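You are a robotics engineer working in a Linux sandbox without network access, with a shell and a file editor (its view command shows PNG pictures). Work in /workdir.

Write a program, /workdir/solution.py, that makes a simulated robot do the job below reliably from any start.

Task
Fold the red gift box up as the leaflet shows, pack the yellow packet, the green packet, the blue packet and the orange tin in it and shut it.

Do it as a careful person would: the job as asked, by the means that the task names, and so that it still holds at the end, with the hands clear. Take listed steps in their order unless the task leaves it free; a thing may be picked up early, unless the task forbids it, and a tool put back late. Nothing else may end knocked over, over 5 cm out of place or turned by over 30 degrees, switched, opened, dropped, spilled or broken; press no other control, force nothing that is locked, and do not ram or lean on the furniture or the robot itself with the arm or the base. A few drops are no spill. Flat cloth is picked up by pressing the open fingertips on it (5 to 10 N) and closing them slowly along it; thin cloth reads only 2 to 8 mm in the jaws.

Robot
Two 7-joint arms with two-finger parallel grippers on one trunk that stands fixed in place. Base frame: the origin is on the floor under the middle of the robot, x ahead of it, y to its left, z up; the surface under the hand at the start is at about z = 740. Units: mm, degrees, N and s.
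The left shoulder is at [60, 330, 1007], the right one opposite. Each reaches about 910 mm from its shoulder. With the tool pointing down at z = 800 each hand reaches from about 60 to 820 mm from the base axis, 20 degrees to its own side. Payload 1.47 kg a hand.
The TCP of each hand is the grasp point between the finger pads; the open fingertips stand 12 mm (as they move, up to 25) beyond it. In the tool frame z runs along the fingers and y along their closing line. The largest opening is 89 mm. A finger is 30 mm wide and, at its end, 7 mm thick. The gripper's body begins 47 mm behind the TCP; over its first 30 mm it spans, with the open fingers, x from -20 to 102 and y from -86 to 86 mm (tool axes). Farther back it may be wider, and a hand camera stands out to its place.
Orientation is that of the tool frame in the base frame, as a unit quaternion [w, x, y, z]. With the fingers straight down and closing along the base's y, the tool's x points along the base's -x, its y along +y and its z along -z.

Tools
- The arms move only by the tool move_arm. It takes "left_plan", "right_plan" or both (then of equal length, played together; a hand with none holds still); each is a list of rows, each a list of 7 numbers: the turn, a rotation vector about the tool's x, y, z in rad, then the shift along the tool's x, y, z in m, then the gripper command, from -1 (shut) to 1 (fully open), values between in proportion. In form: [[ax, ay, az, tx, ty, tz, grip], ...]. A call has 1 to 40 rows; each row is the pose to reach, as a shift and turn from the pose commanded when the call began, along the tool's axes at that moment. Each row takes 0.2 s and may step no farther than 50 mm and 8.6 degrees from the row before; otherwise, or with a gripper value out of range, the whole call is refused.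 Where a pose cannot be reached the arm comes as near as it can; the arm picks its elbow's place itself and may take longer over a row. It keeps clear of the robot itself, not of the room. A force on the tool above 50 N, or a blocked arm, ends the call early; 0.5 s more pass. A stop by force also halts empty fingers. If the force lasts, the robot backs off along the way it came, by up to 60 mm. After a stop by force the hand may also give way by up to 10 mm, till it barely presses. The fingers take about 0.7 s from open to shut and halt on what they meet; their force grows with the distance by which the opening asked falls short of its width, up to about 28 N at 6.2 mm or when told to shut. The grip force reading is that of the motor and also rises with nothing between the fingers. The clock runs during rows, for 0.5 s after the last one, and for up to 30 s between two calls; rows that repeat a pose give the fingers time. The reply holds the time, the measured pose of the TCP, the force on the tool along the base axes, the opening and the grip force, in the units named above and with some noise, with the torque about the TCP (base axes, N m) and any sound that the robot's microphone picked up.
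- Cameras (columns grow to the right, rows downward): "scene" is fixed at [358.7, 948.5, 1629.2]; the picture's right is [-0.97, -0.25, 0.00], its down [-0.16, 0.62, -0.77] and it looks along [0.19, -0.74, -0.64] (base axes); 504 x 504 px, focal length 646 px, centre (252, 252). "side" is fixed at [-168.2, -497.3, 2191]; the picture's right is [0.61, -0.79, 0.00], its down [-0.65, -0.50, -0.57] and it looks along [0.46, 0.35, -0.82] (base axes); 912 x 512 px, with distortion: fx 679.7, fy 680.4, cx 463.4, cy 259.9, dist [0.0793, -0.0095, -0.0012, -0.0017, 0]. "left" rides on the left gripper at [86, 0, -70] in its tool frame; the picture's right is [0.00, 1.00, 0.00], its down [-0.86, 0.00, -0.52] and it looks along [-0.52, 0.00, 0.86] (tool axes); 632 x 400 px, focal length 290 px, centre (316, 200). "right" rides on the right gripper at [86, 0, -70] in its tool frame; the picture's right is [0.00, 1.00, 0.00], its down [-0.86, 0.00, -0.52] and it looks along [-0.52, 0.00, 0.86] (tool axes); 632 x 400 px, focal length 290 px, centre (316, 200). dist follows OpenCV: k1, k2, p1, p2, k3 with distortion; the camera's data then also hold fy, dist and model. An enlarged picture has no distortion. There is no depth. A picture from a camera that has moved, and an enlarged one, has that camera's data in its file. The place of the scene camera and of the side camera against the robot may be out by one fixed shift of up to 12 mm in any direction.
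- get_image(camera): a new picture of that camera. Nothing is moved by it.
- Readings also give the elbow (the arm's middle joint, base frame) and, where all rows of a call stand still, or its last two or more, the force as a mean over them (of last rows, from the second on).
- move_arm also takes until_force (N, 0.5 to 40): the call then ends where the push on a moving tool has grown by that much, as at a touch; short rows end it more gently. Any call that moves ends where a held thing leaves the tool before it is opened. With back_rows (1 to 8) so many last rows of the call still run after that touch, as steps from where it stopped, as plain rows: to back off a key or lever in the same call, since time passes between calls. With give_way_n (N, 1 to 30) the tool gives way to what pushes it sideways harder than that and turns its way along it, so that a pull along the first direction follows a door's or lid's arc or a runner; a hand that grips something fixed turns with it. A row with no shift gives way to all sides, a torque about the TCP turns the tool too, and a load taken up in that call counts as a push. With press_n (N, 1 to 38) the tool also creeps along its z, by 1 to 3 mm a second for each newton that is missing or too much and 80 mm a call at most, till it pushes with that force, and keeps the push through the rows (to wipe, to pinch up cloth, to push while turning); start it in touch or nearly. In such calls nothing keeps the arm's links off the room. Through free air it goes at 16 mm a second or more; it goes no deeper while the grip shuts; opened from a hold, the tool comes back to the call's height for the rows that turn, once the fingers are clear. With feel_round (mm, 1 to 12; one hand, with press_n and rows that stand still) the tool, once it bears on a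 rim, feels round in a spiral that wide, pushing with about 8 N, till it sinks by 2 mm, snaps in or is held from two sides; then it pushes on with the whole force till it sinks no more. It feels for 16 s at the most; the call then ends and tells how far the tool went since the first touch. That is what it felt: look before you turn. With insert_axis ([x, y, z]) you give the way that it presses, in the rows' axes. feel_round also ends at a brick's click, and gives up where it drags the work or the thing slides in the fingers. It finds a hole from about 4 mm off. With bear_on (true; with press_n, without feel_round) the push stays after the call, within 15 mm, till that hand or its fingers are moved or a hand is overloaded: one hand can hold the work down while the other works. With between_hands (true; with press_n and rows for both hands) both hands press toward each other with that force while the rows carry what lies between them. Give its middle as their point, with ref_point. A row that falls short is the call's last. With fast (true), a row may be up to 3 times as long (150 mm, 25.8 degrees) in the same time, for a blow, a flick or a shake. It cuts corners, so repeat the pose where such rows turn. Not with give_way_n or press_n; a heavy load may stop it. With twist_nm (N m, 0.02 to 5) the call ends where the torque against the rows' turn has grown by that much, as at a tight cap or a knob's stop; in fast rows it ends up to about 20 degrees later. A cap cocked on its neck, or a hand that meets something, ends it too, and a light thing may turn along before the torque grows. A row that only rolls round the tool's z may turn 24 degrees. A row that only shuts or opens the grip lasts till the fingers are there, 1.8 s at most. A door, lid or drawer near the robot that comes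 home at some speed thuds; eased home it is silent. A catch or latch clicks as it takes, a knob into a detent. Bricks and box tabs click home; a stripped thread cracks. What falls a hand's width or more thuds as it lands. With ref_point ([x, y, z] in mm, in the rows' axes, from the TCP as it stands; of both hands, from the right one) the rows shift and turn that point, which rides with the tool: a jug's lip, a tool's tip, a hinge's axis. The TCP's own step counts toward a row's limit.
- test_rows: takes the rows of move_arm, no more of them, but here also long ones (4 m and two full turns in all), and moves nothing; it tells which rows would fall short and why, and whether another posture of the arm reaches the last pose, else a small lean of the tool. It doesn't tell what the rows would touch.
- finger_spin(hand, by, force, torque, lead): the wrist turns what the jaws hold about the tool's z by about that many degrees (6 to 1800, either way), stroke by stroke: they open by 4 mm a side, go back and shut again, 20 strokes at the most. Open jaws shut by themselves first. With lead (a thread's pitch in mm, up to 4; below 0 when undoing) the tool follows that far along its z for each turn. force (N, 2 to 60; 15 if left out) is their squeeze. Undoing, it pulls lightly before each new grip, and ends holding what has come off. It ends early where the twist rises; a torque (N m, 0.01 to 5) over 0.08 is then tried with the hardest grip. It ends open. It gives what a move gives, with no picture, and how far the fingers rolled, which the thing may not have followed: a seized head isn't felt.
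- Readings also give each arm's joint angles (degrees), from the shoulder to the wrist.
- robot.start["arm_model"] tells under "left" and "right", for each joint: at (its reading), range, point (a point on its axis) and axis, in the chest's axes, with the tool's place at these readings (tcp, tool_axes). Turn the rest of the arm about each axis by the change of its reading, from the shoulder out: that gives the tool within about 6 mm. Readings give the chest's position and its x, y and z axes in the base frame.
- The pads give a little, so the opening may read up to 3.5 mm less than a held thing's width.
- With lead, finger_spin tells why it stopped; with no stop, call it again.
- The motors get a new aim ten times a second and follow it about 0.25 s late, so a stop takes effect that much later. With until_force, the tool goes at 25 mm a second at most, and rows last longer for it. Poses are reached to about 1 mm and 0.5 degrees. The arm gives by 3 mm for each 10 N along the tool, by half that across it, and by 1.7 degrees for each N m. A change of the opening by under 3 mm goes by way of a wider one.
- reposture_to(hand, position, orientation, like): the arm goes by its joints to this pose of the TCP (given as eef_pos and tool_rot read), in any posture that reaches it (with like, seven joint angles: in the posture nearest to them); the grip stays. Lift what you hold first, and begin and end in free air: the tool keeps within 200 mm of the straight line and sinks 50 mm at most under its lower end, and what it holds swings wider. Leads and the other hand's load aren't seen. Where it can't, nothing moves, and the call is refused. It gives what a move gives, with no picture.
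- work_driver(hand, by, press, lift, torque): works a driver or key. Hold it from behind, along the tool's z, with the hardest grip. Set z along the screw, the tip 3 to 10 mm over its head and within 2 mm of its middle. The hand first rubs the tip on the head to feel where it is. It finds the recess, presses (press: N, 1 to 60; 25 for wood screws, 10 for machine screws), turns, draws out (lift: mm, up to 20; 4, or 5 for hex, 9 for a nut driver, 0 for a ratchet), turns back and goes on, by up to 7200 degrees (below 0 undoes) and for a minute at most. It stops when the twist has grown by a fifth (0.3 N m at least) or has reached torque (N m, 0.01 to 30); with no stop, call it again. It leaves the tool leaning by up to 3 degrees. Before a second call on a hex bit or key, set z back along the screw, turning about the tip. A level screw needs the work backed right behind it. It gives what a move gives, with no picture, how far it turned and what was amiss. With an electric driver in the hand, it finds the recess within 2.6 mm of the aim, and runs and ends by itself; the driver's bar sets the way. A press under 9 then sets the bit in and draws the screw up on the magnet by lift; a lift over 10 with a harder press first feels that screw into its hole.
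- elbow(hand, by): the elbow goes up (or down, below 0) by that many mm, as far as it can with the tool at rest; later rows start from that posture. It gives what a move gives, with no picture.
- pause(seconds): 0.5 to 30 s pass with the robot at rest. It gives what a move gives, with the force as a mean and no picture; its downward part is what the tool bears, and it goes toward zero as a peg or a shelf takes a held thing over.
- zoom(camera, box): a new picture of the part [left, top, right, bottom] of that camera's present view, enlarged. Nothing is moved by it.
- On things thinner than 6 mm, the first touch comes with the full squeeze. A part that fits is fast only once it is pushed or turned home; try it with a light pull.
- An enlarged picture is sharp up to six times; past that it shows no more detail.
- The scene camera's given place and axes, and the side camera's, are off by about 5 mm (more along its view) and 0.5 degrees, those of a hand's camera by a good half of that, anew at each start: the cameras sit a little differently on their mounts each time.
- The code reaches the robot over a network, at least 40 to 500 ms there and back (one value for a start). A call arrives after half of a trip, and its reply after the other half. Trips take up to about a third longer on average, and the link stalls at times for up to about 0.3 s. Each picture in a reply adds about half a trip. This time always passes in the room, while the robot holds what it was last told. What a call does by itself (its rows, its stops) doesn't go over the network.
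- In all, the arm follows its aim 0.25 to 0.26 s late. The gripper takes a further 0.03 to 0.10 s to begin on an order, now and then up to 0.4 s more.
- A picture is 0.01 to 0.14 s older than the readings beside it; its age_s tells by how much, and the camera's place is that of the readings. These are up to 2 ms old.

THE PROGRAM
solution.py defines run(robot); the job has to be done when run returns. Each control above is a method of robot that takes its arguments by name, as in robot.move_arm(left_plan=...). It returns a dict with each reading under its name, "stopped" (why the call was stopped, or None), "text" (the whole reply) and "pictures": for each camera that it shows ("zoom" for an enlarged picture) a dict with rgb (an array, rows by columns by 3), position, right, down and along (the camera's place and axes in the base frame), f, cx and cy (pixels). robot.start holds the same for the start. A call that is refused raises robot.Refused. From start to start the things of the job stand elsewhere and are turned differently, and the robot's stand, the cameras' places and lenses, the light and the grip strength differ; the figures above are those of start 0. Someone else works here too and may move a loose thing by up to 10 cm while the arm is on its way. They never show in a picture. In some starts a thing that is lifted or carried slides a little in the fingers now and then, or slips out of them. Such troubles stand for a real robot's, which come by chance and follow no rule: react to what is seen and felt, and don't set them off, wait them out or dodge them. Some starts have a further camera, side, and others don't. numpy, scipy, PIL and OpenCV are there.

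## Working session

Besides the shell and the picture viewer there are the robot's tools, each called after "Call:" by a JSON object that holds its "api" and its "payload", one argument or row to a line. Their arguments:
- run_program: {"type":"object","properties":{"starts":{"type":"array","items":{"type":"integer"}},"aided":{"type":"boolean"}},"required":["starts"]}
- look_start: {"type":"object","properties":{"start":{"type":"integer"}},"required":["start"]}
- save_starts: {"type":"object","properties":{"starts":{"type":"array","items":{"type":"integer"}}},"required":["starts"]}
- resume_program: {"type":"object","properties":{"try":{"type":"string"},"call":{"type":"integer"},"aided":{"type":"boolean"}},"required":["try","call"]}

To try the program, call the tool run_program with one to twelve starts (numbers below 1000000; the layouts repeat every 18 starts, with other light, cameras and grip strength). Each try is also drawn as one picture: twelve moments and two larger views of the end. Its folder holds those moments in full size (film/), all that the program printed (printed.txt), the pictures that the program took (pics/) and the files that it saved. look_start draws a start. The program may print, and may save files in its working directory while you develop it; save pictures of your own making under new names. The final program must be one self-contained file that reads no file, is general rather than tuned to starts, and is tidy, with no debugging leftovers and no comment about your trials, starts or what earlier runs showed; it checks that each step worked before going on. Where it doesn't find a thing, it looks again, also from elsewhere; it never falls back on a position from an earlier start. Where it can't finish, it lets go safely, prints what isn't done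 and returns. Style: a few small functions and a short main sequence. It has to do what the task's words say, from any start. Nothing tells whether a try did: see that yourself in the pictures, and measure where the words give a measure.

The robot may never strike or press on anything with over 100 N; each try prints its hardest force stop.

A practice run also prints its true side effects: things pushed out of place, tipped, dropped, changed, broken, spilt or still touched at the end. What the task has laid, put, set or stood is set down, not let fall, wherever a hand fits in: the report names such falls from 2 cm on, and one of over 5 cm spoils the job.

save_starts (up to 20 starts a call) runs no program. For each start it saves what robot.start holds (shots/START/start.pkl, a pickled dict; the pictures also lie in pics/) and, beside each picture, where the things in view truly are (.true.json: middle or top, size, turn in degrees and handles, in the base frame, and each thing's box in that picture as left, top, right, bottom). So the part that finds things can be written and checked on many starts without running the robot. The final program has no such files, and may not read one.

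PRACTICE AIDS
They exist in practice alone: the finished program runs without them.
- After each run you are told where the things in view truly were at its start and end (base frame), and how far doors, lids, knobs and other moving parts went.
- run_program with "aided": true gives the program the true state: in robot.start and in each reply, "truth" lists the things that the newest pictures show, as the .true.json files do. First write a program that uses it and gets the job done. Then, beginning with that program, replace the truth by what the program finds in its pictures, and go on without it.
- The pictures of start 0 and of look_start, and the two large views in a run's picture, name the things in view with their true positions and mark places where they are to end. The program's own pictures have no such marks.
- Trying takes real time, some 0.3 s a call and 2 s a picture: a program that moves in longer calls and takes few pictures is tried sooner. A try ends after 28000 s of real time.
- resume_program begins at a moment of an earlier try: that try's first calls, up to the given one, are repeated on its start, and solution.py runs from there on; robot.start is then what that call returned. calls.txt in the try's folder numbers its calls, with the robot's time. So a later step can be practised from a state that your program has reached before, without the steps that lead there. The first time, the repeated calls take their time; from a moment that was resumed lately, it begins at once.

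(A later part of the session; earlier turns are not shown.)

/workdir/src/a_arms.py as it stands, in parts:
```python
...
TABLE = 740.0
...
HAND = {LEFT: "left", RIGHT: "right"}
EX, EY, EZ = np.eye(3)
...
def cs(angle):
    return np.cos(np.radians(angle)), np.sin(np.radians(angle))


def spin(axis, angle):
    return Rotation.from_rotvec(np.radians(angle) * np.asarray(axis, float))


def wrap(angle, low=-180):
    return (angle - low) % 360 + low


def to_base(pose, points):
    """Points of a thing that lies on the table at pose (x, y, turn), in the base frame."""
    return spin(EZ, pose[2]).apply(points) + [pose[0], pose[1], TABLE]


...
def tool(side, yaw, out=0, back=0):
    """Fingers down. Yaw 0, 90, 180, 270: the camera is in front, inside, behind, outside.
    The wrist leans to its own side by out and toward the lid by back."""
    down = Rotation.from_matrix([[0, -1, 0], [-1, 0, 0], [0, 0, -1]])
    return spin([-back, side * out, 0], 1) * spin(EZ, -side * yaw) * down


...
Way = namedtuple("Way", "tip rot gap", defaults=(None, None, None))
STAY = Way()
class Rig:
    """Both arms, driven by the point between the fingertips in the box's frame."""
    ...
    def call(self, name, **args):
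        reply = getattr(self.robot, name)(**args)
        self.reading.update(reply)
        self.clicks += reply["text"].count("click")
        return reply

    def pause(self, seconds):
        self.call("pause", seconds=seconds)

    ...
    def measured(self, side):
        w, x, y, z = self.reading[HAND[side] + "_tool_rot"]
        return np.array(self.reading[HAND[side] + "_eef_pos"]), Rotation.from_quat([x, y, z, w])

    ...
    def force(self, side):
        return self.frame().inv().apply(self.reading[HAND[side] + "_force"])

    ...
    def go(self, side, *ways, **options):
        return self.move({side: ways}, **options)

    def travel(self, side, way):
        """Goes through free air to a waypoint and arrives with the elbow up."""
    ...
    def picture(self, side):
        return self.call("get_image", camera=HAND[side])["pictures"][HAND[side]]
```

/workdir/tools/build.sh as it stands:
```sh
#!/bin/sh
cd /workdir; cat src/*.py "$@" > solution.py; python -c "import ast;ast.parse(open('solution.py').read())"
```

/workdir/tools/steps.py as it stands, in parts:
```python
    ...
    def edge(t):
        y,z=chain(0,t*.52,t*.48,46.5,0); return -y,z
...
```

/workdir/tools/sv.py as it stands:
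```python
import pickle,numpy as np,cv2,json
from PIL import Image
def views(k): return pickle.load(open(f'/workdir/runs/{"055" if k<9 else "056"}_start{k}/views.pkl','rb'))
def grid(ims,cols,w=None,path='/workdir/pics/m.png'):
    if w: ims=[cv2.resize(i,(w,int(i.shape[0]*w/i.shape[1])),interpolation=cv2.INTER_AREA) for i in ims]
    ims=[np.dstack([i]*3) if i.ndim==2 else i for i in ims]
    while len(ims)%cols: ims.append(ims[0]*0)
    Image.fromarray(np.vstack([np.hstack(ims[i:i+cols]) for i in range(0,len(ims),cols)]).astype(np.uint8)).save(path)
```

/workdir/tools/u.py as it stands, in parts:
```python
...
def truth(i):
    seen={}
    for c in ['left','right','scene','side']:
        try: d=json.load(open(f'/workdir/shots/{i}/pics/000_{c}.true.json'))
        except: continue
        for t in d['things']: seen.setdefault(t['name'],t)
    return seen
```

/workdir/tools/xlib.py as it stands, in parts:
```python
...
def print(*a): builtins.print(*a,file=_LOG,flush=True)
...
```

```bash
cd /workdir && cat > src/b_vision.py <<'E'


# ---------------------------------------------------------------- shapes

def mirrored(half):
    return half + [(-x, y) for x, y in half[::-1]]


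# Each panel: its parent, a point of its crease, the way it points from there, and its
# outline, all on the flat blank. Panels that come in pairs are given for the right side.
MIDDLE_PANELS = {
    "floor": (None, (0, 0), (0, 1), mirrored([(101.5, -69), (101.5, 69)])),
    "front": ("floor", (0, -69), (0, -1), mirrored([(103, -118), (103, -69)])),
    "ridge": ("front", (0, -118), (0, -1), mirrored([(103, -125), (103, -118)])),
    "inner": ("ridge", (0, -125), (0, -1), mirrored([(95.5, -171.5), (98, -125)])),
    "back": ("floor", (0, 69), (0, 1), mirrored([(101.5, 69), (101.5, 118)])),
    "lid": ("back", (0, 118), (0, 1), mirrored([(97, 118), (97, 246.5)])),
    "flap": ("lid", (0, 246.5), (0, 1), mirrored([(92, 246.5), (81.5, 288)])),
}
PAIRED_PANELS = {
    "side": ("floor", (101.5, 0), (1, 0), [(101.5, -66), (150.5, -66), (150.5, 66), (101.5, 66)]),
    "front ear": ("side", (0, -66), (0, -1), [(104.5, -125), (138.5, -125), (149, -105), (149, -66), (104.5, -66)]),
    "back ear": ("side", (0, 66), (0, 1), [(104.5, 66), (149, 66), (149, 102), (139, 121.5), (104.5, 121.5)]),
    "wing": ("lid", (97, 0), (1, 0), [(97, 124), (112, 131), (122, 141), (131, 155), (139, 171), (139, 224), (97, 240)]),
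}
PANELS = dict(MIDDLE_PANELS)
PANELS.update({(name, s): (parent if parent in MIDDLE_PANELS else (parent, s), np.multiply(at, (s, 1)),
                           np.multiply(way, (s, 1)), np.multiply(outline, (s, 1))[::s])
               for name, (parent, at, way, outline) in PAIRED_PANELS.items() for s in HAND})

PACKET = np.array([(35, -22), (35, 22), (-35, 22), (-35, -22)])
TIN = 25 * np.transpose(cs(np.arange(0, 360, 20)))
GOODS = {"yellow": PACKET, "green": PACKET, "blue": PACKET, "orange": TIN}
GOODS_HEIGHT = 18
HUES = {"red": (2, 11, 0.35), "orange": (23, 10, 0.2), "yellow": (44, 10, 0.35),
        "green": (135, 30, 0.18), "blue": (215, 15, 0.28)}  # hue, its tolerance, least saturation


def at_height(outline, z):
    return np.column_stack([outline, np.full(len(outline), z)])


def box_faces(pose, folds):
    """Both faces of each panel in the base frame, each listed anticlockwise as seen from outside."""
    placed, faces = {None: (spin(EZ, pose[2]).as_matrix(), to_base(pose, np.zeros(3)))}, []
    for name, (parent, at, way, outline) in PANELS.items():
        turn, shift = placed[parent]
        if folds.get(name):
            fold, crease = spin([way[1], -way[0], 0], folds[name]).as_matrix(), np.array([*at, 1.5])
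            turn, shift = turn @ fold, shift + turn @ (crease - fold @ crease)
        placed[name] = turn, shift
        faces += [at_height(outline, 3) @ turn.T + shift, at_height(outline, 0)[::-1] @ turn.T + shift]
    return faces


def goods_faces(name, pose, z):
    top, foot = (to_base(pose, at_height(GOODS[name], z + h)) for h in (GOODS_HEIGHT, 0))
    return [top] + [np.array([top[i], top[i - 1], foot[i - 1], foot[i]]) for i in range(len(top))]


# ---------------------------------------------------------------- seeing

MAP_X, MAP_Y, CELL = np.arange(0, 1100, 4.0), np.arange(-500, 750, 4.0), 4.0


class View:
    """A picture of a hand's camera, with the colour cast taken out."""

    def __init__(self, picture, mount):
        self.picture, self.mount = picture, mount
        rgb = np.asarray(picture["rgb"], np.float32)
        grey = (rgb.min(2) > 0.62 * rgb.max(2)) & (rgb.min(2) > 60) & (rgb.max(2) < 245)
        cast = np.median(rgb[grey], 0) if grey.sum() > 2000 else np.full(3, 128, np.float32)
        self.rgb = cv2.GaussianBlur(rgb * (cast.mean() / cast) / 255, (0, 0), 0.7)
        self.hue, self.saturation, self.value = cv2.split(cv2.cvtColor(self.rgb, cv2.COLOR_RGB2HSV))
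        self.dark = (self.value < 0.19) & (self.saturation < 0.45) | (self.value < 0.08)

    def project(self, points):
        p = self.picture
        local = (points - np.array(p["position"])) @ np.transpose([p["right"], p["down"], p["along"]])
        local = local + np.cross(np.radians(self.mount[:3]), local) + self.mount[3:]
        return p["f"] * local[..., :2] / np.maximum(local[..., 2:], 10) + [p["cx"] - 0.5, p["cy"] - 0.5]

    def mask(self, colour):
        hue, tolerance, saturation = HUES[colour]
        return (abs(wrap(self.hue - hue)) < tolerance) & (self.saturation > saturation) & ~self.dark

    def votes(self, colour):
        """+1 where the colour is, -1 where it is not, 0 where the black fingers may hide it."""
        return np.where(self.dark, 0, 2 * self.mask(colour) - 1).astype(np.float32)

    def tint(self, colour):
        """How strong the colour is in each pixel; it falls evenly across a blurred edge."""
        pure = cv2.cvtColor(np.float32([[[HUES[colour][0], 1, 1]]]), cv2.COLOR_HSV2RGB)[0, 0]
        return self.rgb @ (pure - pure.mean())

    def from_above(self, image, z):
        """An image of this camera as a map of the level z above the table."""
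        x, y = np.meshgrid(MAP_X, MAP_Y, indexing="ij")
        return sample(image, self.project(np.dstack([x, y, np.full(x.shape, TABLE + z)])))

    def outlines(self, faces):
        """The faces that are turned to the camera, as (first corner's number, corners in the picture)."""
        firsts = np.cumsum([0] + [len(face) for face in faces])
        corners = np.split(self.project(np.vstack(faces)).astype(np.float32), firsts[1:-1])
        return [(first, c) for first, c in zip(firsts, corners) if cv2.contourArea(c, True) < 0]

    def silhouette(self, faces):
        image = np.zeros(self.dark.shape, np.uint8)
        for _, corners in self.outlines(faces):
            cv2.fillPoly(image, [np.int32(corners * 16)], 1, shift=4)
        return image


def sample(image, pixels):
    return cv2.remap(np.float32(image), np.float32(pixels), None, cv2.INTER_LINEAR)


def stamp(outlines, turn, radius):
    """Outlines turned about their origin and drawn on the map's grid, with the origin in the middle."""
    half = int(radius / CELL)
    image = np.zeros((2 * half + 1, 2 * half + 1), np.float32)
    for outline in outlines:
        cells = spin(EZ, turn).apply(at_height(outline, 0))[:, 1::-1] / CELL + half
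        cv2.fillPoly(image, [np.int32(cells * 16)], 1, shift=4)
    return image


def spot(views, colour, outlines, z, turns):
    """Searches the whole table for a flat shape of one colour; gives its pose and a score up to 1."""
    maps = [view.from_above(view.votes(colour), z) for view in views]
    votes = sum(maps) / np.maximum(sum(map(abs, maps)), 1)
    best = (None, -1)
    for turn in turns:
        shape = stamp(outlines, turn, max(np.hypot(*np.vstack(outlines).T)) + 24)
        rim = cv2.dilate(shape, np.ones((11, 11))) - cv2.dilate(shape, np.ones((5, 5)))
        score = (cv2.filter2D(votes, -1, shape / shape.sum(), borderType=cv2.BORDER_CONSTANT)
                 - cv2.filter2D(np.maximum(votes, 0), -1, 2 * rim / rim.sum(), borderType=cv2.BORDER_CONSTANT))
        i, j = np.unravel_index(score.argmax(), score.shape)
        best = max(best, (np.array([MAP_X[i], MAP_Y[j], turn]), score[i, j]), key=lambda found: found[1])
    return best


def match_area(views, colour, model, start, spread):
    """Varies one value of the model at a time until its silhouettes cover the colour best."""
    votes = [view.votes(colour) for view in views]

    def score(values):
        faces = model(values)
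        cover = sum(vote[view.silhouette(faces) > 0].sum() for view, vote in zip(views, votes))
        return cover - 30 * np.sum(((values - start) / spread) ** 2)

    values = np.array(start, float)
    for scale in (1, 1, 0.4, 0.15):
        for step in np.diag(spread) * scale:
            values = max((values + k * step for k in (0, -0.5, 0.5, -1, 1, -2, 2)), key=score)
    return values


def find_edges(view, colour, faces, reach):
    """Looks across the silhouette's rim for where the colour ends.
    Gives the corners' numbers of each edge, the pixel found, and how many could have been found."""
    rows = [(first + (i - 1) % len(c), first + i, *(c[i - 1] + t * (c[i] - c[i - 1])), *(c[i] - c[i - 1]))
            for first, c in view.outlines(faces) for i in range(len(c))
            for count in [int(min(np.linalg.norm(c[i] - c[i - 1]), 800) / 4)] for t in (np.arange(count) + 0.5) / count]
    rows = np.reshape(rows, (-1, 6))
    ends, points, out = rows[:, :2].astype(int), rows[:, 2:4], rows[:, 5:3:-1] * [-1, 1]
    out /= np.linalg.norm(out, axis=1, keepdims=True)

    def across(image, offsets):
        return sample(image, points[:, None] + out[:, None] * np.reshape(offsets, (-1, 1)))

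    if not len(rows):
        return ends, points, 0
    rim = (across(view.silhouette(faces), [3, 5]).max(1) < 0.1) & (across(~view.dark, [-4, 4]).min(1) > 0.9)
    offsets = np.arange(-reach - 2.5, reach + 3, 0.5)
    tint, inside = across(view.tint(colour), offsets), across(view.mask(colour), offsets)
    drop = (tint[:, 3:-7] - tint[:, 7:-3]) * (inside[:, :-10] > 0.5) * (inside[:, 10:] < 0.5)
    offsets = offsets[5:-5]
    peak = (drop * np.exp(-0.5 * (offsets / reach) ** 2)).argmax(1)
    near = np.maximum(drop, 0) ** 2 * (abs(offsets - offsets[peak, None]) < 1.6)
    found = rim & (drop.max(1) > 0.025) & (peak > 0) & (peak < len(offsets) - 1)
    shift = near[found] @ offsets / near[found].sum(1)
    return ends[found], points[found] + out[found] * shift[:, None], rim.sum()


def match_edges(views, colour, model, start, spread, reaches=(10, 6, 4, 3)):
    """Fits the model's values to the edges in the pictures; also gives the share of its rim that fits."""
    def misses(values):
        corners, result = np.vstack(model(values)), []
        for view, (ends, pixels, _) in zip(views, edges):
            a, b = view.project(corners)[ends.T]
            along = (b - a) / np.linalg.norm(b - a, axis=1, keepdims=True)
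            result.append(along[:, 0] * (pixels - a)[:, 1] - along[:, 1] * (pixels - a)[:, 0])
        return np.concatenate(result)

    def errors(values):
        miss = misses(values)
        return np.concatenate([miss / np.sqrt(1 + (miss * 3 / reach) ** 2), 2 * (values - start) / spread])

    values = np.array(start, float)
    for reach in reaches:
        edges = [find_edges(view, colour, model(values), reach) for view in views]
        values = least_squares(errors, values, x_scale=spread, max_nfev=12).x
    return values, np.sum(abs(misses(values)) < 2) / max(sum(edge[2] for edge in edges), 20)
E
cat > tools/prog.py <<'E'
import glob,sys
sys.path.insert(0,'/workdir/tools')
exec(''.join(open(f).read() for f in sorted(glob.glob('/workdir/src/*.py'))))
from sv import views as saved_views,grid
from u import truth
np.set_printoptions(suppress=True,precision=1,linewidth=200)
def overlay(v,faces,colour=None,s=1):
    im=cv2.resize(np.uint8(np.clip(v.rgb*255,0,255)),None,fx=s,fy=s,interpolation=cv2.INTER_CUBIC)
    for _,c in v.outlines(faces): cv2.polylines(im,[np.int32(((c+.5)*s-.5)*16)],True,(0,255,255),1,cv2.LINE_AA,4)
    if colour:
        for p in find_edges(v,colour,faces,3)[1]: cv2.circle(im,tuple(np.int32((p+.5)*s)),1,(255,255,0),-1)
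    return im
E
cat > /tmp/t1.py <<'E'
import sys,time;sys.path.insert(0,'/workdir/tools')
from prog import *
import pickle
out={}
for k in range(18):
    t0=time.time(); mount={s:np.zeros(6) for s in HAND}; V=[View(p,mount[s]) for s,p in saved_views(k)]
    pose,sc=spot(V,'red',[p[3] for p in PANELS.values()],3,range(-180,180,4)); t1=time.time()
    def model(p):
        mount[-1][:],mount[1][:]=p[3:9],p[9:]; return box_faces(p[:3],{})
    p,q=match_edges(V,'red',model,np.r_[pose,np.zeros(12)],np.array([20,20,10]+([.4]*3+[3]*3)*2)); model(p)
    T=truth(k)['red gift box']; tr=np.array([*T['centre'][:2],T['yaw']])
    print(k,f'{sc:.2f} {q:.2f}',pose-tr,p[:3]-tr,p[3:],f'{t1-t0:.1f} {time.time()-t1:.1f}'); out[k]=p
    if k==0: grid([overlay(v,model(p),'red') for v in V],2)
pickle.dump(out,open('/tmp/cal.pkl','wb'))
E
python /tmp/t1.py
```

```text
0 0.94 0.98 [ 2. -2. -1.] [-0.6 -0.9  0.4] [-0.5 -0.3  0.2  1.1 -0.7  0.5 -0.  -0.3  0.3  1.9  1.5 -0.8] 3.3 2.1
1 0.88 0.97 [-1. -3. -1.] [ 0.8 -2.8  0.5] [-0.3 -0.1 -0.3 -1.8 -4.1  3.6  0.3 -0.1  0.2  0.1  4.4  6.6] 3.5 2.8
2 0.92 0.98 [ 0. -4.  0.] [ 0.4 -2.5  0.7] [ 0.1 -0.3  0.5 -1.6  1.1 -2.3 -0.1 -0.3  0.4  1.1  1.9  2.7] 3.4 2.5
3 0.93 0.98 [ 1.  2. -1.] [ 1.2 -0.6  0.1] [ 0.3 -0.1  0.  -0.7  3.8 -0.6  0.2  0.4 -0.2 -3.6  1.4  0. ] 3.3 2.8
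4 0.91 0.94 [-5. -3.  1.] [ 0.9 -2.  -0.5] [-0.2  0.  -0.2  0.8  0.   6.1  0.3 -0.1 -0.   3.8  1.   0. ] 3.0 2.4
5 0.93 0.99 [-2. -2. -1.] [ 1.6 -1.6 -0.1] [-0.  -0.2  0.1  1.3 -0.5 -5.6  0.1  0.5 -0.1 -1.2  0.3  0.1] 2.9 2.9
6 0.95 0.98 [-3. -2.  1.] [-0.9 -2.3  0.3] [-0.3 -0.2  0.  -0.5  1.  -1.8  0.1  0.   0.4  3.3  2.8  3.3] 2.7 2.2
7 0.91 0.97 [ 0. -1.  1.] [0.8 1.4 0.2] [-0.1 -0.2 -0.3 -3.1 -1.9 -1.5  0.1  0.3 -0.3 -4.4 -0.4  6.1] 2.8 2.4
8 0.90 0.97 [-2. -2.  0.] [-1.6  0.8 -0.3] [-0.3  0.  -0.1 -2.4 -2.1  3.5  0.3 -0.  -0.3  0.6 -2.5  3.8] 2.9 2.6
9 0.93 0.97 [-1.  0.  1.] [-0.8 -0.1 -0.2] [ 0.3 -0.1 -0.2  1.2  0.9  3.9 -0.5  0.1 -0.1 -1.4 -0.3 -0.8] 2.5 2.3
10 0.93 0.98 [ 0. -2.  1.] [-1.4 -1.5  0.3] [-0.1 -0.2  0.3  3.8 -1.8  0.5 -0.   0.1  0.5  2.  -2.1 -0.6] 2.8 2.0
11 0.92 0.93 [-1.  0. -1.] [ 0.8 -2.3  0.2] [ 0.  -0.3  0.2  1.5  0.6  2.4 -0.   0.2  0.3 -0.2  3.1 -1.6] 3.0 2.9
12 0.88 0.98 [ 0. -2.  1.] [ 1.9 -0.8 -0.4] [ 0.2  0.1 -0.1  1.4 -3.4  3.6  0.3 -0.1 -0.1  0.3  5.1  0.5] 2.8 2.2
13 0.91 0.98 [-4.  1. -1.] [-1.9  1.2 -0.7] [ 0.1 -0.3 -0.1 -2.7 -0.3  1.4 -0.1  0.2 -0.3 -0.5 -3.1  2.1] 2.8 2.2
14 0.94 0.99 [3. 0. 0.] [ 1.2  0.3 -0.6] [ 0.   0.4 -0.5  0.7 -1.3 -1.8  0.1 -0.2 -0.   1.5  0.7  1.4] 2.5 2.4
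15 0.92 0.99 [-6. -4. -1.] [-0.2 -1.7  0.6] [-0.   0.1  0.4  2.6  0.4 -3.8  0.2 -0.2 -0.  -0.2  2.1  7.6] 2.8 2.2
16 0.95 0.97 [ 3. -1. -1.] [-1.8 -1.1  0.3] [ 0.1 -0.1  0.2  4.6  2.  -5.6 -0.1 -0.2  0.4  3.3  3.1  1. ] 3.2 2.1
17 0.94 0.97 [-1. -2.  0.] [0.4 0.4 0.1] [ 0.  -0.  -0.5  1.5  1.1 -2.4  0.1  0.1 -0.3  1.1 -2.1  2.4] 2.6 2.3
```

```bash
cd /workdir && cat > /tmp/t2.py <<'E'
import sys,time;sys.path.insert(0,'/workdir/tools')
from prog import *
import pickle
cal=pickle.load(open('/tmp/cal.pkl','rb'))
for k in (0,1,2,4,6,11,12,13):
    p=cal[k]; mount={-1:p[3:9].copy(),1:p[9:].copy()}; V=[View(q,mount[s]) for s,q in saved_views(k)]
    T=truth(k)['red gift box']; tr=np.array([*T['centre'][:2],T['yaw']])
    print(k,p[:3]-tr,*[match_edges([v],'red',lambda q:box_faces(q,{}),p[:3],np.array([20,20,10]),(3,3))[0]-p[:3] for v in V])
    if k==1: grid([overlay(v,box_faces(p[:3],{}),'red',1.3) for v in V],2)
    for s in HAND:
        def model(q): mount[s][:]=q[3:]; return box_faces(q[:3],{})
        q,_=match_edges(V[(s+1)//2::2],'red',model,np.r_[p[:3],np.zeros(6)],np.array([20,20,10]+[.4]*3+[3]*3),(6,4,3,3)); print('    ',s,q[:3]-tr,q[3:])
E
python /tmp/t2.py
```

```text
0 [-0.6 -0.9  0.4] [-0.   0.4 -0. ] [0.3 0.  0. ] [-0.1  0.  -0. ] [-0.2 -0.2  0.1] [-0.5  0.1 -0.1] [ 0.6 -0.4  0.1]
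     -1 [-1.2 -0.9  0.1] [-0.4 -0.2 -0.1  0.5 -0.5  0.2]
     1 [ 0.9 -1.6  0.2] [ 0.  -0.1  0.   0.8  2.  -0.9]
1 [ 0.8 -2.8  0.5] [ 0.1 -0.   0. ] [ 0.   0.3 -0. ] [ 0.1 -0.2 -0. ] [ 0.6  0.3 -0.1] [-0.3 -0.   0. ] [-0.2  0.7  0.1]
     -1 [ 0.7 -3.1  0.3] [-0.3 -0.  -0.4 -2.8 -4.   3.5]
     1 [ 1.3 -1.3  0.4] [ 0.2 -0.1  0.1  0.2  3.2  8.2]
2 [ 0.4 -2.5  0.7] [-0.1 -0.4 -0.1] [ 0.1  1.1 -0. ] [-0.1 -0.9  0. ] [0.2 0.3 0.1] [-0.4 -0.3 -0.1] [0.1 0.5 0.1]
     -1 [-0.5 -2.9  0.5] [ 0.1 -0.3  0.3 -1.7  0.9 -2.1]
     1 [ 1.3 -1.2  0.4] [-0.1 -0.2  0.1  1.6  1.5  3.2]
4 [ 0.9 -2.  -0.5] [-0.1 -0.2  0.1] [-0.4  0.2 -0.1] [-0.  -0.1  0. ] [ 1.5  0.4 -0.2] [ 0.1 -0.   0. ] [-0.4  0.6 -0.2]
     -1 [ 1.  -2.2 -0.3] [-0.2 -0.  -0.   1.  -0.3  6.1]
     1 [ 0.5 -0.6 -0.5] [ 0.2  0.   0.1  3.1 -0.8  1.9]
6 [-0.9 -2.3  0.3] [ 0.1 -0.  -0. ] [ 0.2  0.4 -0.1] [-0.  -0.1 -0. ] [ 0.1 -0.1  0.1] [-0.2  0.1 -0. ] [0.8 0.2 0.1]
     -1 [-1.  -2.3  0.2] [-0.3 -0.2 -0.  -0.9  1.1 -1.9]
     1 [ 1.7 -1.3 -0. ] [-0.   0.2  0.1  2.5  1.9  4.4]
11 [ 0.8 -2.3  0.2] [ 0.1 -0.1 -0. ] [-0.1  0.3 -0. ] [ 0.1 -0.3  0. ] [0.7 0.2 0. ] [-0.3  0.  -0.1] [-2.1  1.7  0.1]
     -1 [ 0.5 -2.4  0. ] [-0.  -0.2  0.   0.8  0.3  2.5]
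     1 [1.2 0.8 0.2] [-0.2 -0.   0.2  3.4  1.   0.8]
12 [ 1.9 -0.8 -0.4] [ 0.1 -0.2  0. ] [-0.   0.4 -0.1] [ 0.1 -0.2  0. ] [ 0.9  0.4 -0.3] [-0.1  0.   0. ] [-0.7  0.7 -0.1]
     -1 [ 2.  -1.1 -0.4] [ 0.2  0.1 -0.2  0.9 -3.4  3.6]
     1 [ 0.4  1.8 -0.2] [ 0.2 -0.1  0.1  0.4  3.3  3.1]
13 [-1.9  1.2 -0.7] [0.4 0.1 0. ] [ 0.1 -0.4  0. ] [-0.4  0.3 -0.2] [-0.1 -0.1  0.1] [ 0.1  0.5 -0.1] [-0.6 -0.2  0. ]
     -1 [-1.5  1.8 -0.8] [ 0.2 -0.3 -0.1 -2.5  0.6  0.8]
     1 [-2.5  0.9 -0.3] [ 0.   0.1 -0.   0.  -2.5  1.7]
```

View /workdir/pics/m.png

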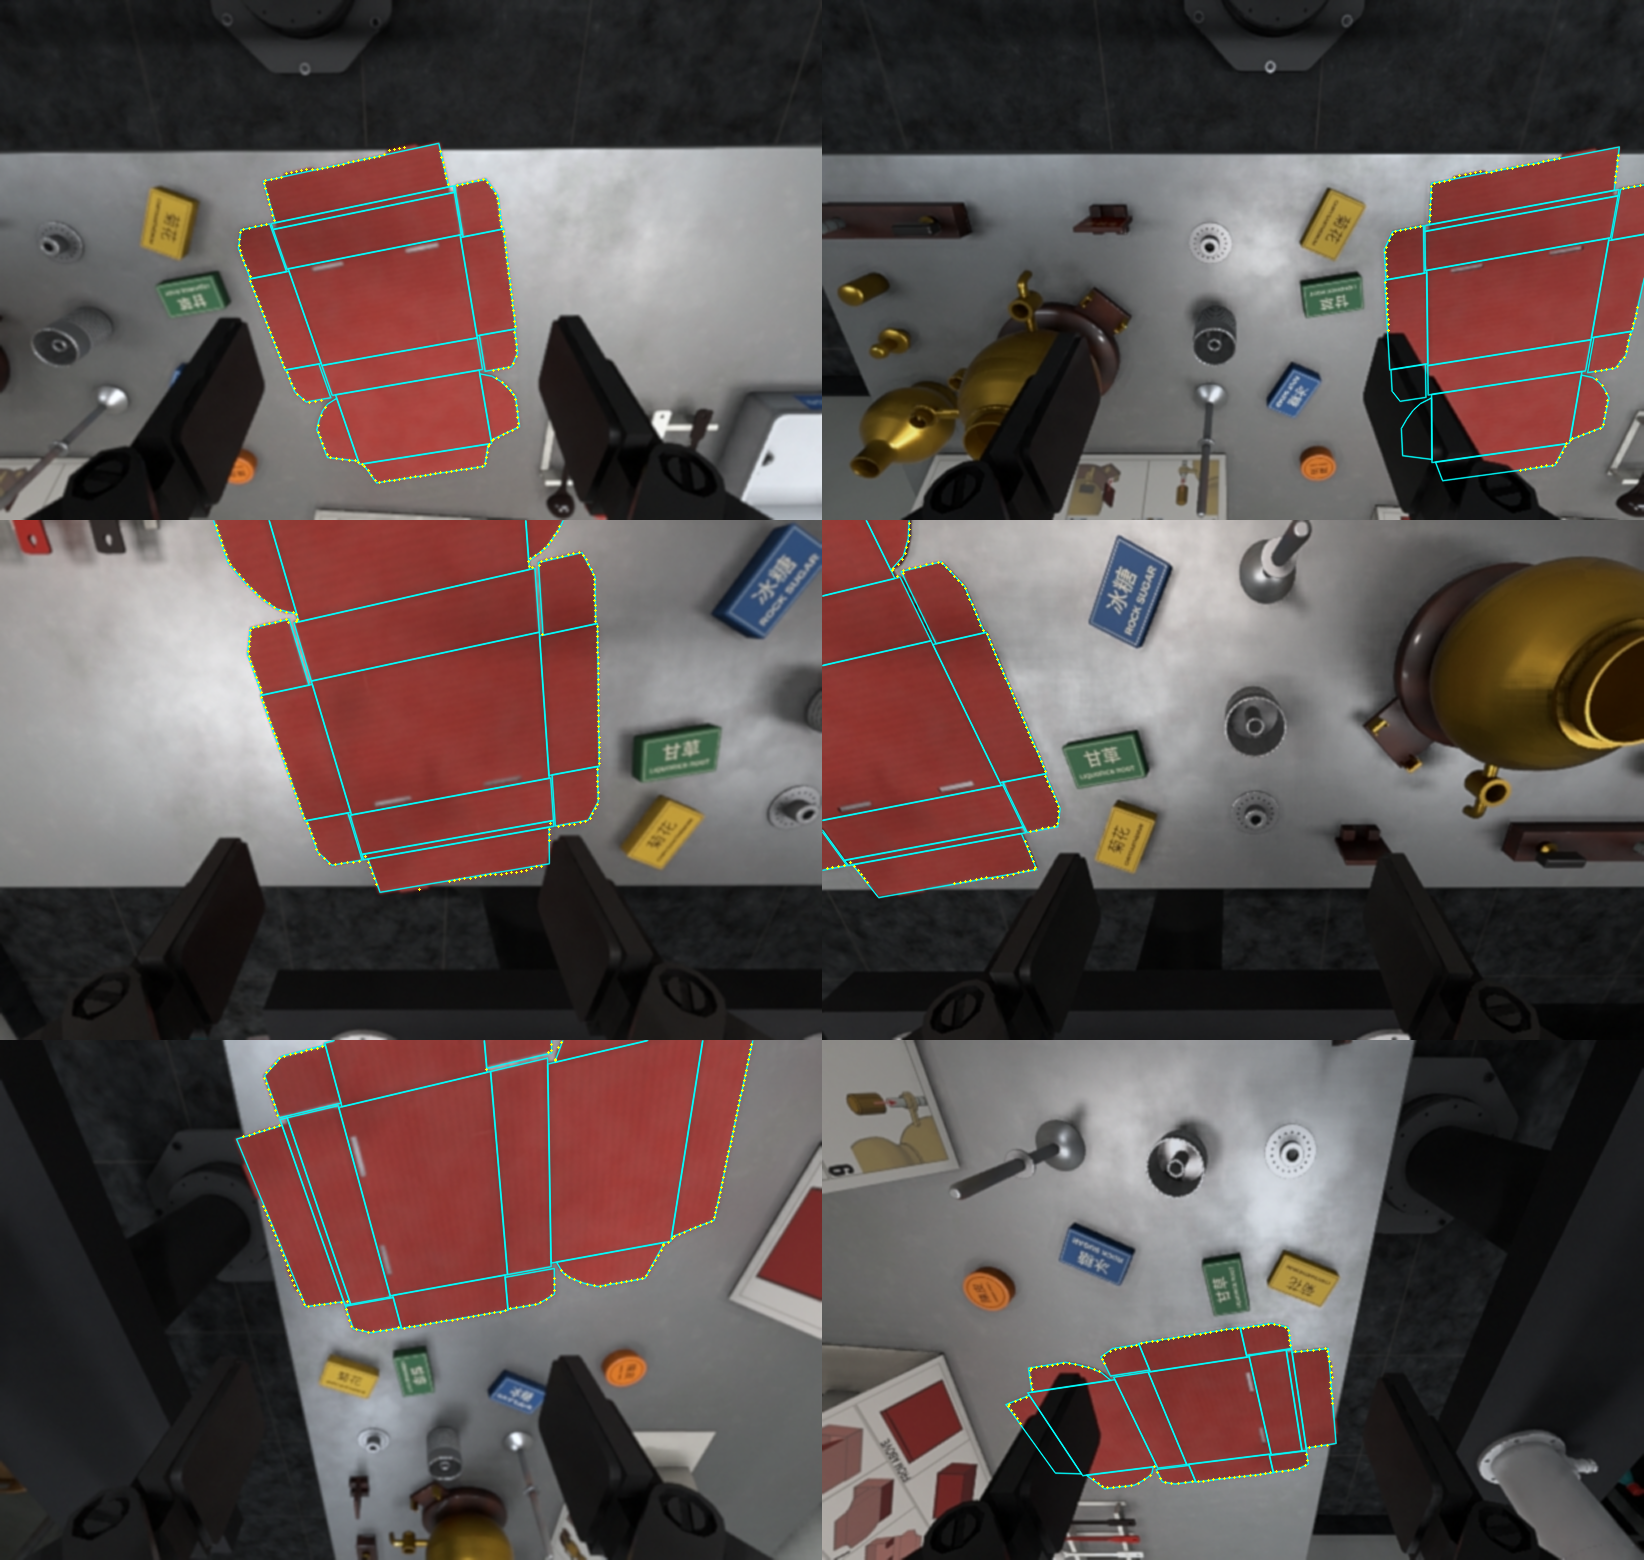

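```bash
cd /workdir && cat > dev/cal.py <<'E'

def run(robot):
    import pickle
    rig=Rig(robot); out=[]
    t=[t for t in robot.start['truth'] if t['name']=='red gift box'][0]
    rig.box=np.array([*t['centre'][:2],t['yaw']]); log=open('log.txt','w')
    for s in HAND:
        rig.travel(-s,Way((-s*230,-50,300),tool(-s,270),89))
        for z in (110,300):
            for yaw,p in ((0,(0,-20)),(90,(-s*10,40)),(180,(0,40)),(270,(s*40,40))):
                rig.travel(s,Way((*p,z),tool(s,yaw),89)); rig.pause(.5); out.append((s,rig.picture(s)))
        rig.travel(s,Way((0,0,100),tool(s,270),0)); rig.go(s,[(0,0,12)]); rig.go(s,[(0,0,-8)],speed=8,until_force=2)
        print(s,rig.at(s).tip,rig.force(s),file=log); rig.go(s,[(0,0,100)])
    pickle.dump(out,open('views.pkl','wb'))
E
tools/build.sh dev/cal.py
```

```text
(no output)
```

Call:
{"api": "run_program", "payload": {
  "starts": [2,11],
  "aided": true
}}

```text
start 2: the program ran to its end; ended at 113 s after 61 calls; force stops 0; side effects: none; picture: runs/057_start2/film.png
truly, at the start (base frame, mm): red gift box middle [432.0, 28.0, 741.0], turned -12.0 degrees; yellow packet middle [390.0, -224.0, 749.0], turned -88.0 degrees; red gift box inside top [432.0, 30.0, 743.0], turned -12.0 degrees; green packet middle [532.0, -227.0, 749.0], turned -60.0 degrees; blue packet middle [652.0, -226.0, 749.0], turned -25.0 degrees; orange tin middle [664.0, -83.0, 749.0], turned 107.0 degrees; riser stem middle [584.0, -335.0, 822.0], turned 90.0 degrees; herb basket middle [469.0, -325.0, 767.0], turned 90.0 degrees; red gift box back wall middle [450.0, 120.0, 741.0], turned to -0.0 degrees (shut 90.0, open 0.0); red gift box right back ear middle [574.0, 94.0, 741.0], turned to 0.0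 degrees (shut 90.0, open 0.0); red gift box lid middle [468.0, 207.0, 741.0], turned to -0.0 degrees (shut 90.0, open 0.0); red gift box right side middle [555.0, 3.0, 741.0], turned to 0.0 degrees (shut 90.0, open 0.0); red gift box left back ear middle [327.0, 145.0, 741.0], turned to 0.0 degrees (shut 90.0, open 0.0); red gift box left side middle [308.0, 53.0, 741.0], turned to 0.0 degrees (shut 90.0, open 0.0); red gift box front wall middle [413.0, -64.0, 741.0], turned to -0.0 degrees (shut 90.0, open 0.0); red gift box right lid wing middle [582.0, 186.0, 741.0], turned to 0.0 degrees (shut 90.0, open 0.0)
truly, at the end (base frame, mm): red gift box middle [432.0, 28.0, 741.0], turned -12.0 degrees; yellow packet middle [390.0, -224.0, 749.0], turned -88.0 degrees; red gift box inside top [432.0, 30.0, 743.0], turned -12.0 degrees; green packet middle [532.0, -227.0, 749.0], turned -60.0 degrees; blue packet middle [652.0, -226.0, 749.0], turned -25.0 degrees; orange tin middle [664.0, -83.0, 749.0], turned 107.0 degrees; red gift box front wall middle [413.0, -64.0, 741.0], turned to -0.0 degrees (shut 90.0, open 0.0); red gift box back wall middle [451.0, 120.0, 741.0], turned to 0.0 degrees (shut 90.0, open 0.0); red gift box wall top middle [407.0, -91.0, 741.0], turned to -0.0 degrees (shut 90.0, open 0.0); red gift box right side middle [555.0, 3.0, 742.0], turned to 0.0 degrees (shut 90.0, open 0.0); red gift box left side middle [308.0, 53.0, 742.0], turned to 0.0 degrees (shut 90.0, open 0.0); red gift box inner wall middle [402.0, -118.0, 741.0], turned to -0.0 degrees (shut 90.0, open 0.0); red gift box right back ear middle [574.0, 94.0, 742.0], turned to 0.0 degrees (shut 90.0, open 0.0); red gift box right front ear middle [536.0, -90.0, 742.0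], turned to -0.0 degrees (shut 90.0, open 0.0); red gift box left back ear middle [327.0, 145.0, 742.0], turned to 0.0 degrees (shut 90.0, open 0.0); red gift box left front ear middle [289.0, -40.0, 742.0], turned to -0.0 degrees (shut 90.0, open 0.0)
truly, parts that move: red gift box back wall turns from 90 (shut) to 0 (open) degrees: -0 at the start, -0 to -0 on the way, 0 at the end; red gift box right back ear turns from 90 (shut) to 0 (open) degrees: 0 at the start, 0 to 0 on the way, 0 at the end; red gift box lid turns from 90 (shut) to 0 (open) degrees: -0 at the start, -0 to -0 on the way, -0 at the end; red gift box right side turns from 90 (shut) to 0 (open) degrees: 0 at the start, 0 to 0 on the way, 0 at the end; red gift box left back ear turns from 90 (shut) to 0 (open) degrees: 0 at the start, 0 to 0 on the way, 0 at the end; red gift box left side turns from 90 (shut) to 0 (open) degrees: 0 at the start, 0 to 0 on the way, 0 at the end; red gift box front wall turns from 90 (shut) to 0 (open) degrees: -0 at the start, -0 to -0 on the way, -0 at the end; red gift box right lid wing turns from 90 (shut) to 0 (open) degrees: 0 at the start, 0 to 0 on the way, 0 at the end

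start 11: the program crashed; ended at 86 s after 48 calls; force stops 0; side effects: none; picture: runs/057_start11/film.png
truly, at the start (base frame, mm): red gift box middle [473.0, 168.0, 741.0], turned -91.0 degrees; yellow packet middle [389.0, -37.0, 749.0], turned -171.0 degrees; red gift box inside top [474.0, 168.0, 743.0], turned -91.0 degrees; green packet middle [493.0, -89.0, 749.0], turned 149.0 degrees; blue packet middle [750.0, -68.0, 749.0], turned -174.0 degrees; orange tin middle [603.0, -146.0, 749.0], turned -67.0 degrees; riser stem middle [584.0, -235.0, 822.0], turned 90.0 degrees; herb basket middle [469.0, -225.0, 767.0], turned 90.0 degrees; red gift box front wall middle [379.0, 169.0, 741.0], turned to -0.0 degrees (shut 90.0, open 0.0); red gift box wall top middle [351.0, 170.0, 741.0], turned to -0.0 degrees (shut 90.0, open 0.0); spreader disc middle [364.0, -230.0, 748.0], turned 90.0 degrees; red gift box inner wall middle [324.0, 170.0, 741.0], turned to -0.0 degrees (shut 90.0, open 0.0); red gift box left front ear middle [380.0, 295.0, 741.0], turned to -0.0 degrees (shut 90.0, open 0.0); red gift box left side middle [475.0, 294.0, 741.0], turned to 0.0 degrees (shut 90.0, open 0.0); red gift box back wall middle [566.0, 166.0, 741.0], turned to -0.0 degrees (shut 90.0, open 0.0); red gift box right front ear middle [376.0, 43.0, 741.0], turned to -0.0 degrees (shut 90.0, open 0.0)
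truly, at the end (base frame, mm): red gift box middle [473.0, 168.0, 741.0], turned -91.0 degrees; yellow packet middle [389.0, -37.0, 749.0], turned -171.0 degrees; red gift box inside top [474.0, 168.0, 743.0], turned -91.0 degrees; green packet middle [493.0, -89.0, 749.0], turned 149.0 degrees; blue packet middle [750.0, -68.0, 749.0], turned -174.0 degrees; orange tin middle [603.0, -146.0, 749.0], turned -67.0 degrees; red gift box front wall middle [379.0, 169.0, 741.0], turned to -0.0 degrees (shut 90.0, open 0.0); red gift box wall top middle [351.0, 170.0, 741.0], turned to -0.0 degrees (shut 90.0, open 0.0); red gift box back wall middle [566.0, 166.0, 741.0], turned to 0.0 degrees (shut 90.0, open 0.0); red gift box left front ear middle [380.0, 295.0, 742.0], turned to -0.0 degrees (shut 90.0, open 0.0); red gift box left side middle [475.0, 294.0, 742.0], turned to 0.0 degrees (shut 90.0, open 0.0); red gift box right side middle [471.0, 41.0, 742.0], turned to 0.0 degrees (shut 90.0, open 0.0); red gift box inner wall middle [324.0, 170.0, 741.0], turned to -0.0 degrees (shut 90.0, open 0.0); red gift box right front ear middle [376.0, 43.0, 742.0], turned to -0.0 degrees (shut 90.0, open 0.0); red gift box left back ear middle [568.0, 292.0, 742.0], turned to 0.0 degrees (shut 90.0, open 0.0); red gift box right back ear middle [564.0, 40.0, 742.0], turned to 0.0 degrees (shut 90.0, open 0.0)
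truly, parts that move: red gift box front wall turns from 90 (shut) to 0 (open) degrees: -0 at the start, -0 to -0 on the way, -0 at the end; red gift box wall top turns from 90 (shut) to 0 (open) degrees: -0 at the start, -0 to -0 on the way, -0 at the end; red gift box inner wall turns from 90 (shut) to 0 (open) degrees: -0 at the start, -0 to -0 on the way, -0 at the end; red gift box left front ear turns from 90 (shut) to 0 (open) degrees: -0 at the start, -0 to -0 on the way, -0 at the end; red gift box left side turns from 90 (shut) to 0 (open) degrees: 0 at the start, 0 to 0 on the way, 0 at the end; red gift box back wall turns from 90 (shut) to 0 (open) degrees: -0 at the start, -0 to -0 on the way, 0 at the end; red gift box right front ear turns from 90 (shut) to 0 (open) degrees: -0 at the start, -0 to -0 on the way, -0 at the end; red gift box right side turns from 90 (shut) to 0 (open) degrees: 0 at the start, 0 to 0 on the way, 0 at the end
Traceback (most recent call last):
  File "solution.py", line 405, in run
    rig.travel(s,Way((*p,z),tool(s,yaw),89)); rig.pause(.5); out.append((s,rig.picture(s)))
    ~~~~~~~~~~^^^^^^^^^^^^^^^^^^^^^^^^^^^^^^
  File "solution.py", line 184, in travel
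    self.call("reposture_to", hand=HAND[side], position=position.tolist(), orientation=[w, x, y, z],
    ~~~~~~~~~^^^^^^^^^^^^^^^^^^^^^^^^^^^^^^^^^^^^^^^^^^^^^^^^^^^^^^^^^^^^^^^^^^^^^^^^^^^^^^^^^^^^^^^
  File "solution.py", line 85, in call
    reply = getattr(self.robot, name)(**args)
Refused: it found no way there; nothing moved
```

```bash
cd /workdir && cat > /tmp/t3.py <<'E'
import sys,time;sys.path.insert(0,'/workdir/tools')
from prog import *
import pickle
for k in (2,11):
    print(open(f'runs/057_start{k}/log.txt').read())
    W=pickle.load(open(f'runs/057_start{k}/views.pkl','rb'))
    T=truth(k)['red gift box']; tr=np.array([*T['centre'][:2],T['yaw']])
    for s in HAND:
        m=np.zeros(6); V=[View(q,m) for h,q in W if h==s]
        def model(q): m[:]=q[3:]; return box_faces(q[:3],{})
        for U in (V[:4],V[4:],V):
            q,f=match_edges(U,'red',model,np.r_[tr,np.zeros(6)],np.array([20,20,10]+[.4]*3+[3]*3)); print('    ',s,q[:3]-tr,q[3:],round(f,2))
        model(q); print(*[match_edges([v],'red',lambda q:box_faces(q,{}),q[:3],np.array([20,20,10]),(3,3))[0]-tr for v in V])
print({k:v for k,v in W[0][1].items() if k!='rgb'})
E
python /tmp/t3.py
```

```text
-1 [0.43970254 0.08828447 2.83313889] [-0.56372948  1.20921837  1.1       ]
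1 [-0.18361822  0.11078701  2.84145751] [-0.1479061  -0.74707683  0.3       ]

     -1 [-1.  -2.4  0.2] [ 0.1 -0.1  0.  -2.1  0.8 -2.9] 0.96
     -1 [-0.9 -2.5  0.2] [ 0.1 -0.2  0.  -1.7  0.4 -2.3] 0.98
     -1 [-1.  -2.5  0.2] [ 0.1 -0.1  0.  -2.2  0.9 -2.9] 0.97
[-1.1 -2.6  0.1] [-1.1 -2.4  0.1] [-0.8 -1.7  0.2] [-0.7 -2.6  0.2] [-1.1 -2.5  0.1] [-0.9 -2.7  0.2] [-0.7 -2.1  0.2] [-1.  -2.6  0.1]
     1 [ 1.3 -1.5  0.5] [-0.2 -0.2  0.1  1.4  0.2  2.3] 0.93
     1 [ 1.4 -1.5  0.5] [-0.2 -0.1  0.1  0.3  0.6  3.4] 0.97
     1 [ 1.3 -1.5  0.5] [-0.2 -0.2  0.1  1.5  0.2  2.4] 0.95
[ 1.3 -2.   0.4] [ 1.2 -1.6  0.5] [ 1.5 -0.7  0.5] [ 0.8 -1.7  0.6] [ 1.6 -1.4  0.5] [ 1.3 -1.8  0.5] [ 1.5 -1.1  0.5] [ 0.7 -1.6  0.6]
-1 [-0.1692694   0.23119007  2.94140886] [ 0.00349048 -0.19996954  0.7       ]
Traceback (most recent call last):
  File "/tmp/t3.py", line 6, in <module>
    W=pickle.load(open(f'runs/057_start{k}/views.pkl','rb'))
                  ~~~~^^^^^^^^^^^^^^^^^^^^^^^^^^^^^^^^^^^^^
FileNotFoundError: [Errno 2] No such file or directory: 'runs/057_start11/views.pkl'
```

```bash
cd /workdir && cat > dev/cal2.py <<'E'

def run(robot):
    rig=Rig(robot); log=open('log.txt','w')
    T=lambda r:[t for t in r['truth'] if t['name']=='yellow packet'][0]
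    t=T(robot.start)
    for s in HAND:
        rig.box=np.array([*t['centre'][:2],-90.])
        rig.travel(-s,Way((-s*330,0,300),tool(-s,270),89))
        rig.travel(s,Way((0,0,120),tool(s,0),80)); rig.go(s,[(0,0,8)]); rig.go(s,Way(gap=0),STAY,STAY)
        for yaw,p in ((0,(0,0,30)),(0,(-10.3,0,30)),(0,(-20.6,0,30)),(90,(-20,0,30)),(90,(-20,10.3,30)),(90,(-20,20.6,30)),(180,(-20,20,30)),(0,(0,0,30))):
            rig.go(s,Way(p,tool(s,yaw if abs(yaw)<100 else 179)),STAY); r=rig.call('get_image',camera=HAND[s]); pos,rot=rig.measured(s); c=r['pictures'][HAND[s]]
            try: print(s,yaw,np.round(pos-T(r)['centre'],1),np.round(rot.inv().apply(c['position']-pos),1),file=log)
            except Exception as e: print(e,file=log)
        rig.go(s,[(0,0,8)]); rig.go(s,Way(gap=80)); rig.go(s,[(0,0,120)])
E
tools/build.sh dev/cal2.py
```

```text
(no output)
```

Call:
{"api": "run_program", "payload": {
  "starts": [11],
  "aided": true
}}

```text
start 11: the program ran to its end; ended at 82 s after 49 calls; force stops 0; side effects: none; picture: runs/058_start11/film.png
truly, at the start (base frame, mm): red gift box middle [473.0, 168.0, 741.0], turned -91.0 degrees; yellow packet middle [389.0, -37.0, 749.0], turned -171.0 degrees; red gift box inside top [474.0, 168.0, 743.0], turned -91.0 degrees; green packet middle [493.0, -89.0, 749.0], turned 149.0 degrees; blue packet middle [750.0, -68.0, 749.0], turned -174.0 degrees; orange tin middle [603.0, -146.0, 749.0], turned -67.0 degrees; riser stem middle [584.0, -235.0, 822.0], turned 90.0 degrees; herb basket middle [469.0, -225.0, 767.0], turned 90.0 degrees; red gift box front wall middle [379.0, 169.0, 741.0], turned to -0.0 degrees (shut 90.0, open 0.0); red gift box wall top middle [351.0, 170.0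, 741.0], turned to -0.0 degrees (shut 90.0, open 0.0); spreader disc middle [364.0, -230.0, 748.0], turned 90.0 degrees; red gift box inner wall middle [324.0, 170.0, 741.0], turned to -0.0 degrees (shut 90.0, open 0.0); red gift box left front ear middle [380.0, 295.0, 741.0], turned to -0.0 degrees (shut 90.0, open 0.0); red gift box left side middle [475.0, 294.0, 741.0], turned to 0.0 degrees (shut 90.0, open 0.0); red gift box back wall middle [566.0, 166.0, 741.0], turned to -0.0 degrees (shut 90.0, open 0.0); red gift box right front ear middle [376.0, 43.0, 741.0], turned to -0.0 degrees (shut 90.0, open 0.0)
truly, at the end (base frame, mm): red gift box middle [473.0, 168.0, 741.0], turned -91.0 degrees; yellow packet middle [389.0, -38.0, 749.0], turned 180.0 degrees; red gift box inside top [474.0, 168.0, 743.0], turned -91.0 degrees; green packet middle [493.0, -89.0, 749.0], turned 149.0 degrees; blue packet middle [750.0, -68.0, 749.0], turned -174.0 degrees; orange tin middle [603.0, -146.0, 749.0], turned -67.0 degrees; red gift box right front ear middle [376.0, 43.0, 741.0], turned to -0.0 degrees (shut 90.0, open 0.0); red gift box right side middle [471.0, 41.0, 741.0], turned to 0.0 degrees (shut 90.0, open 0.0); herb basket middle [469.0, -225.0, 767.0], turned 90.0 degrees; spreader disc middle [364.0, -230.0, 748.0], turned 90.0 degrees; red gift box right back ear middle [564.0, 40.0, 741.0], turned to 0.0 degrees (shut 90.0, open 0.0); red gift box front wall middle [379.0, 169.0, 741.0], turned to -0.0 degrees (shut 90.0, open 0.0); red gift box wall top middle [351.0, 170.0, 741.0], turned to -0.0 degrees (shut 90.0, open 0.0); red gift box inner wall middle [324.0, 170.0, 741.0], turned to -0.0 degrees (shut 90.0, open 0.0); riser stem middle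 [584.0, -235.0, 822.0], turned 90.0 degrees; red gift box back wall middle [566.0, 166.0, 741.0], turned to -0.0 degrees (shut 90.0, open 0.0)
truly, parts that move: red gift box front wall turns from 90 (shut) to 0 (open) degrees: -0 at the start, -0 to -0 on the way, -0 at the end; red gift box wall top turns from 90 (shut) to 0 (open) degrees: -0 at the start, -0 to -0 on the way, -0 at the end; red gift box inner wall turns from 90 (shut) to 0 (open) degrees: -0 at the start, -0 to -0 on the way, -0 at the end; red gift box left front ear turns from 90 (shut) to 0 (open) degrees: -0 at the start, -0 to -0 on the way, -0 at the end; red gift box left side turns from 90 (shut) to 0 (open) degrees: 0 at the start, 0 to 0 on the way, 0 at the end; red gift box back wall turns from 90 (shut) to 0 (open) degrees: -0 at the start, -0 to -0 on the way, -0 at the end; red gift box right front ear turns from 90 (shut) to 0 (open) degrees: -0 at the start, -0 to -0 on the way, -0 at the end; red gift box right side turns from 90 (shut) to 0 (open) degrees: 0 at the start, 0 to 0 on the way, 0 at the end
```

```bash
cd /workdir && cat runs/058_start11/log.txt
```

```text
-1 0 [ 0.1  0.1 18.4] [ 85.2  -1.6 -70.8]
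-1 0 [ 0.5  0.1 18.2] [ 85.1  -1.5 -70.7]
-1 0 [-0.1 -0.4 18.9] [ 85.1  -1.7 -70.5]
-1 90 [ 0.2  0.5 18.6] [ 88.   -0.7 -70.6]
-1 90 [ 0.2  0.  18.2] [ 87.9  -0.8 -70.8]
-1 90 [ 0.6  0.  18.2] [ 87.2  -1.1 -70.6]
-1 180 [ 0.2  0.  18. ] [ 87.2   1.7 -70.4]
-1 0 [ 0.2  0.5 18.2] [ 85.1  -1.9 -71. ]
1 0 [ 1.  -0.1 20.6] [ 84.8   0.8 -69.9]
1 0 [ 1.4  0.2 20.8] [ 84.7   0.8 -70. ]
1 0 [ 1.1  0.5 20.9] [ 84.8   0.6 -69.8]
1 90 [-0.1 -1.4 20.9] [ 87.1   1.6 -70.3]
1 90 [-0.2 -1.6 20.7] [ 87.1   1.7 -70.1]
1 90 [ 0.5 -0.9 20.5] [ 86.8   1.2 -69.9]
1 180 [-0.6  0.2 21.2] [ 87.6  -0.8 -69.8]
1 0 [ 1.5  0.4 20.4] [ 84.9   1.  -69.7]
```

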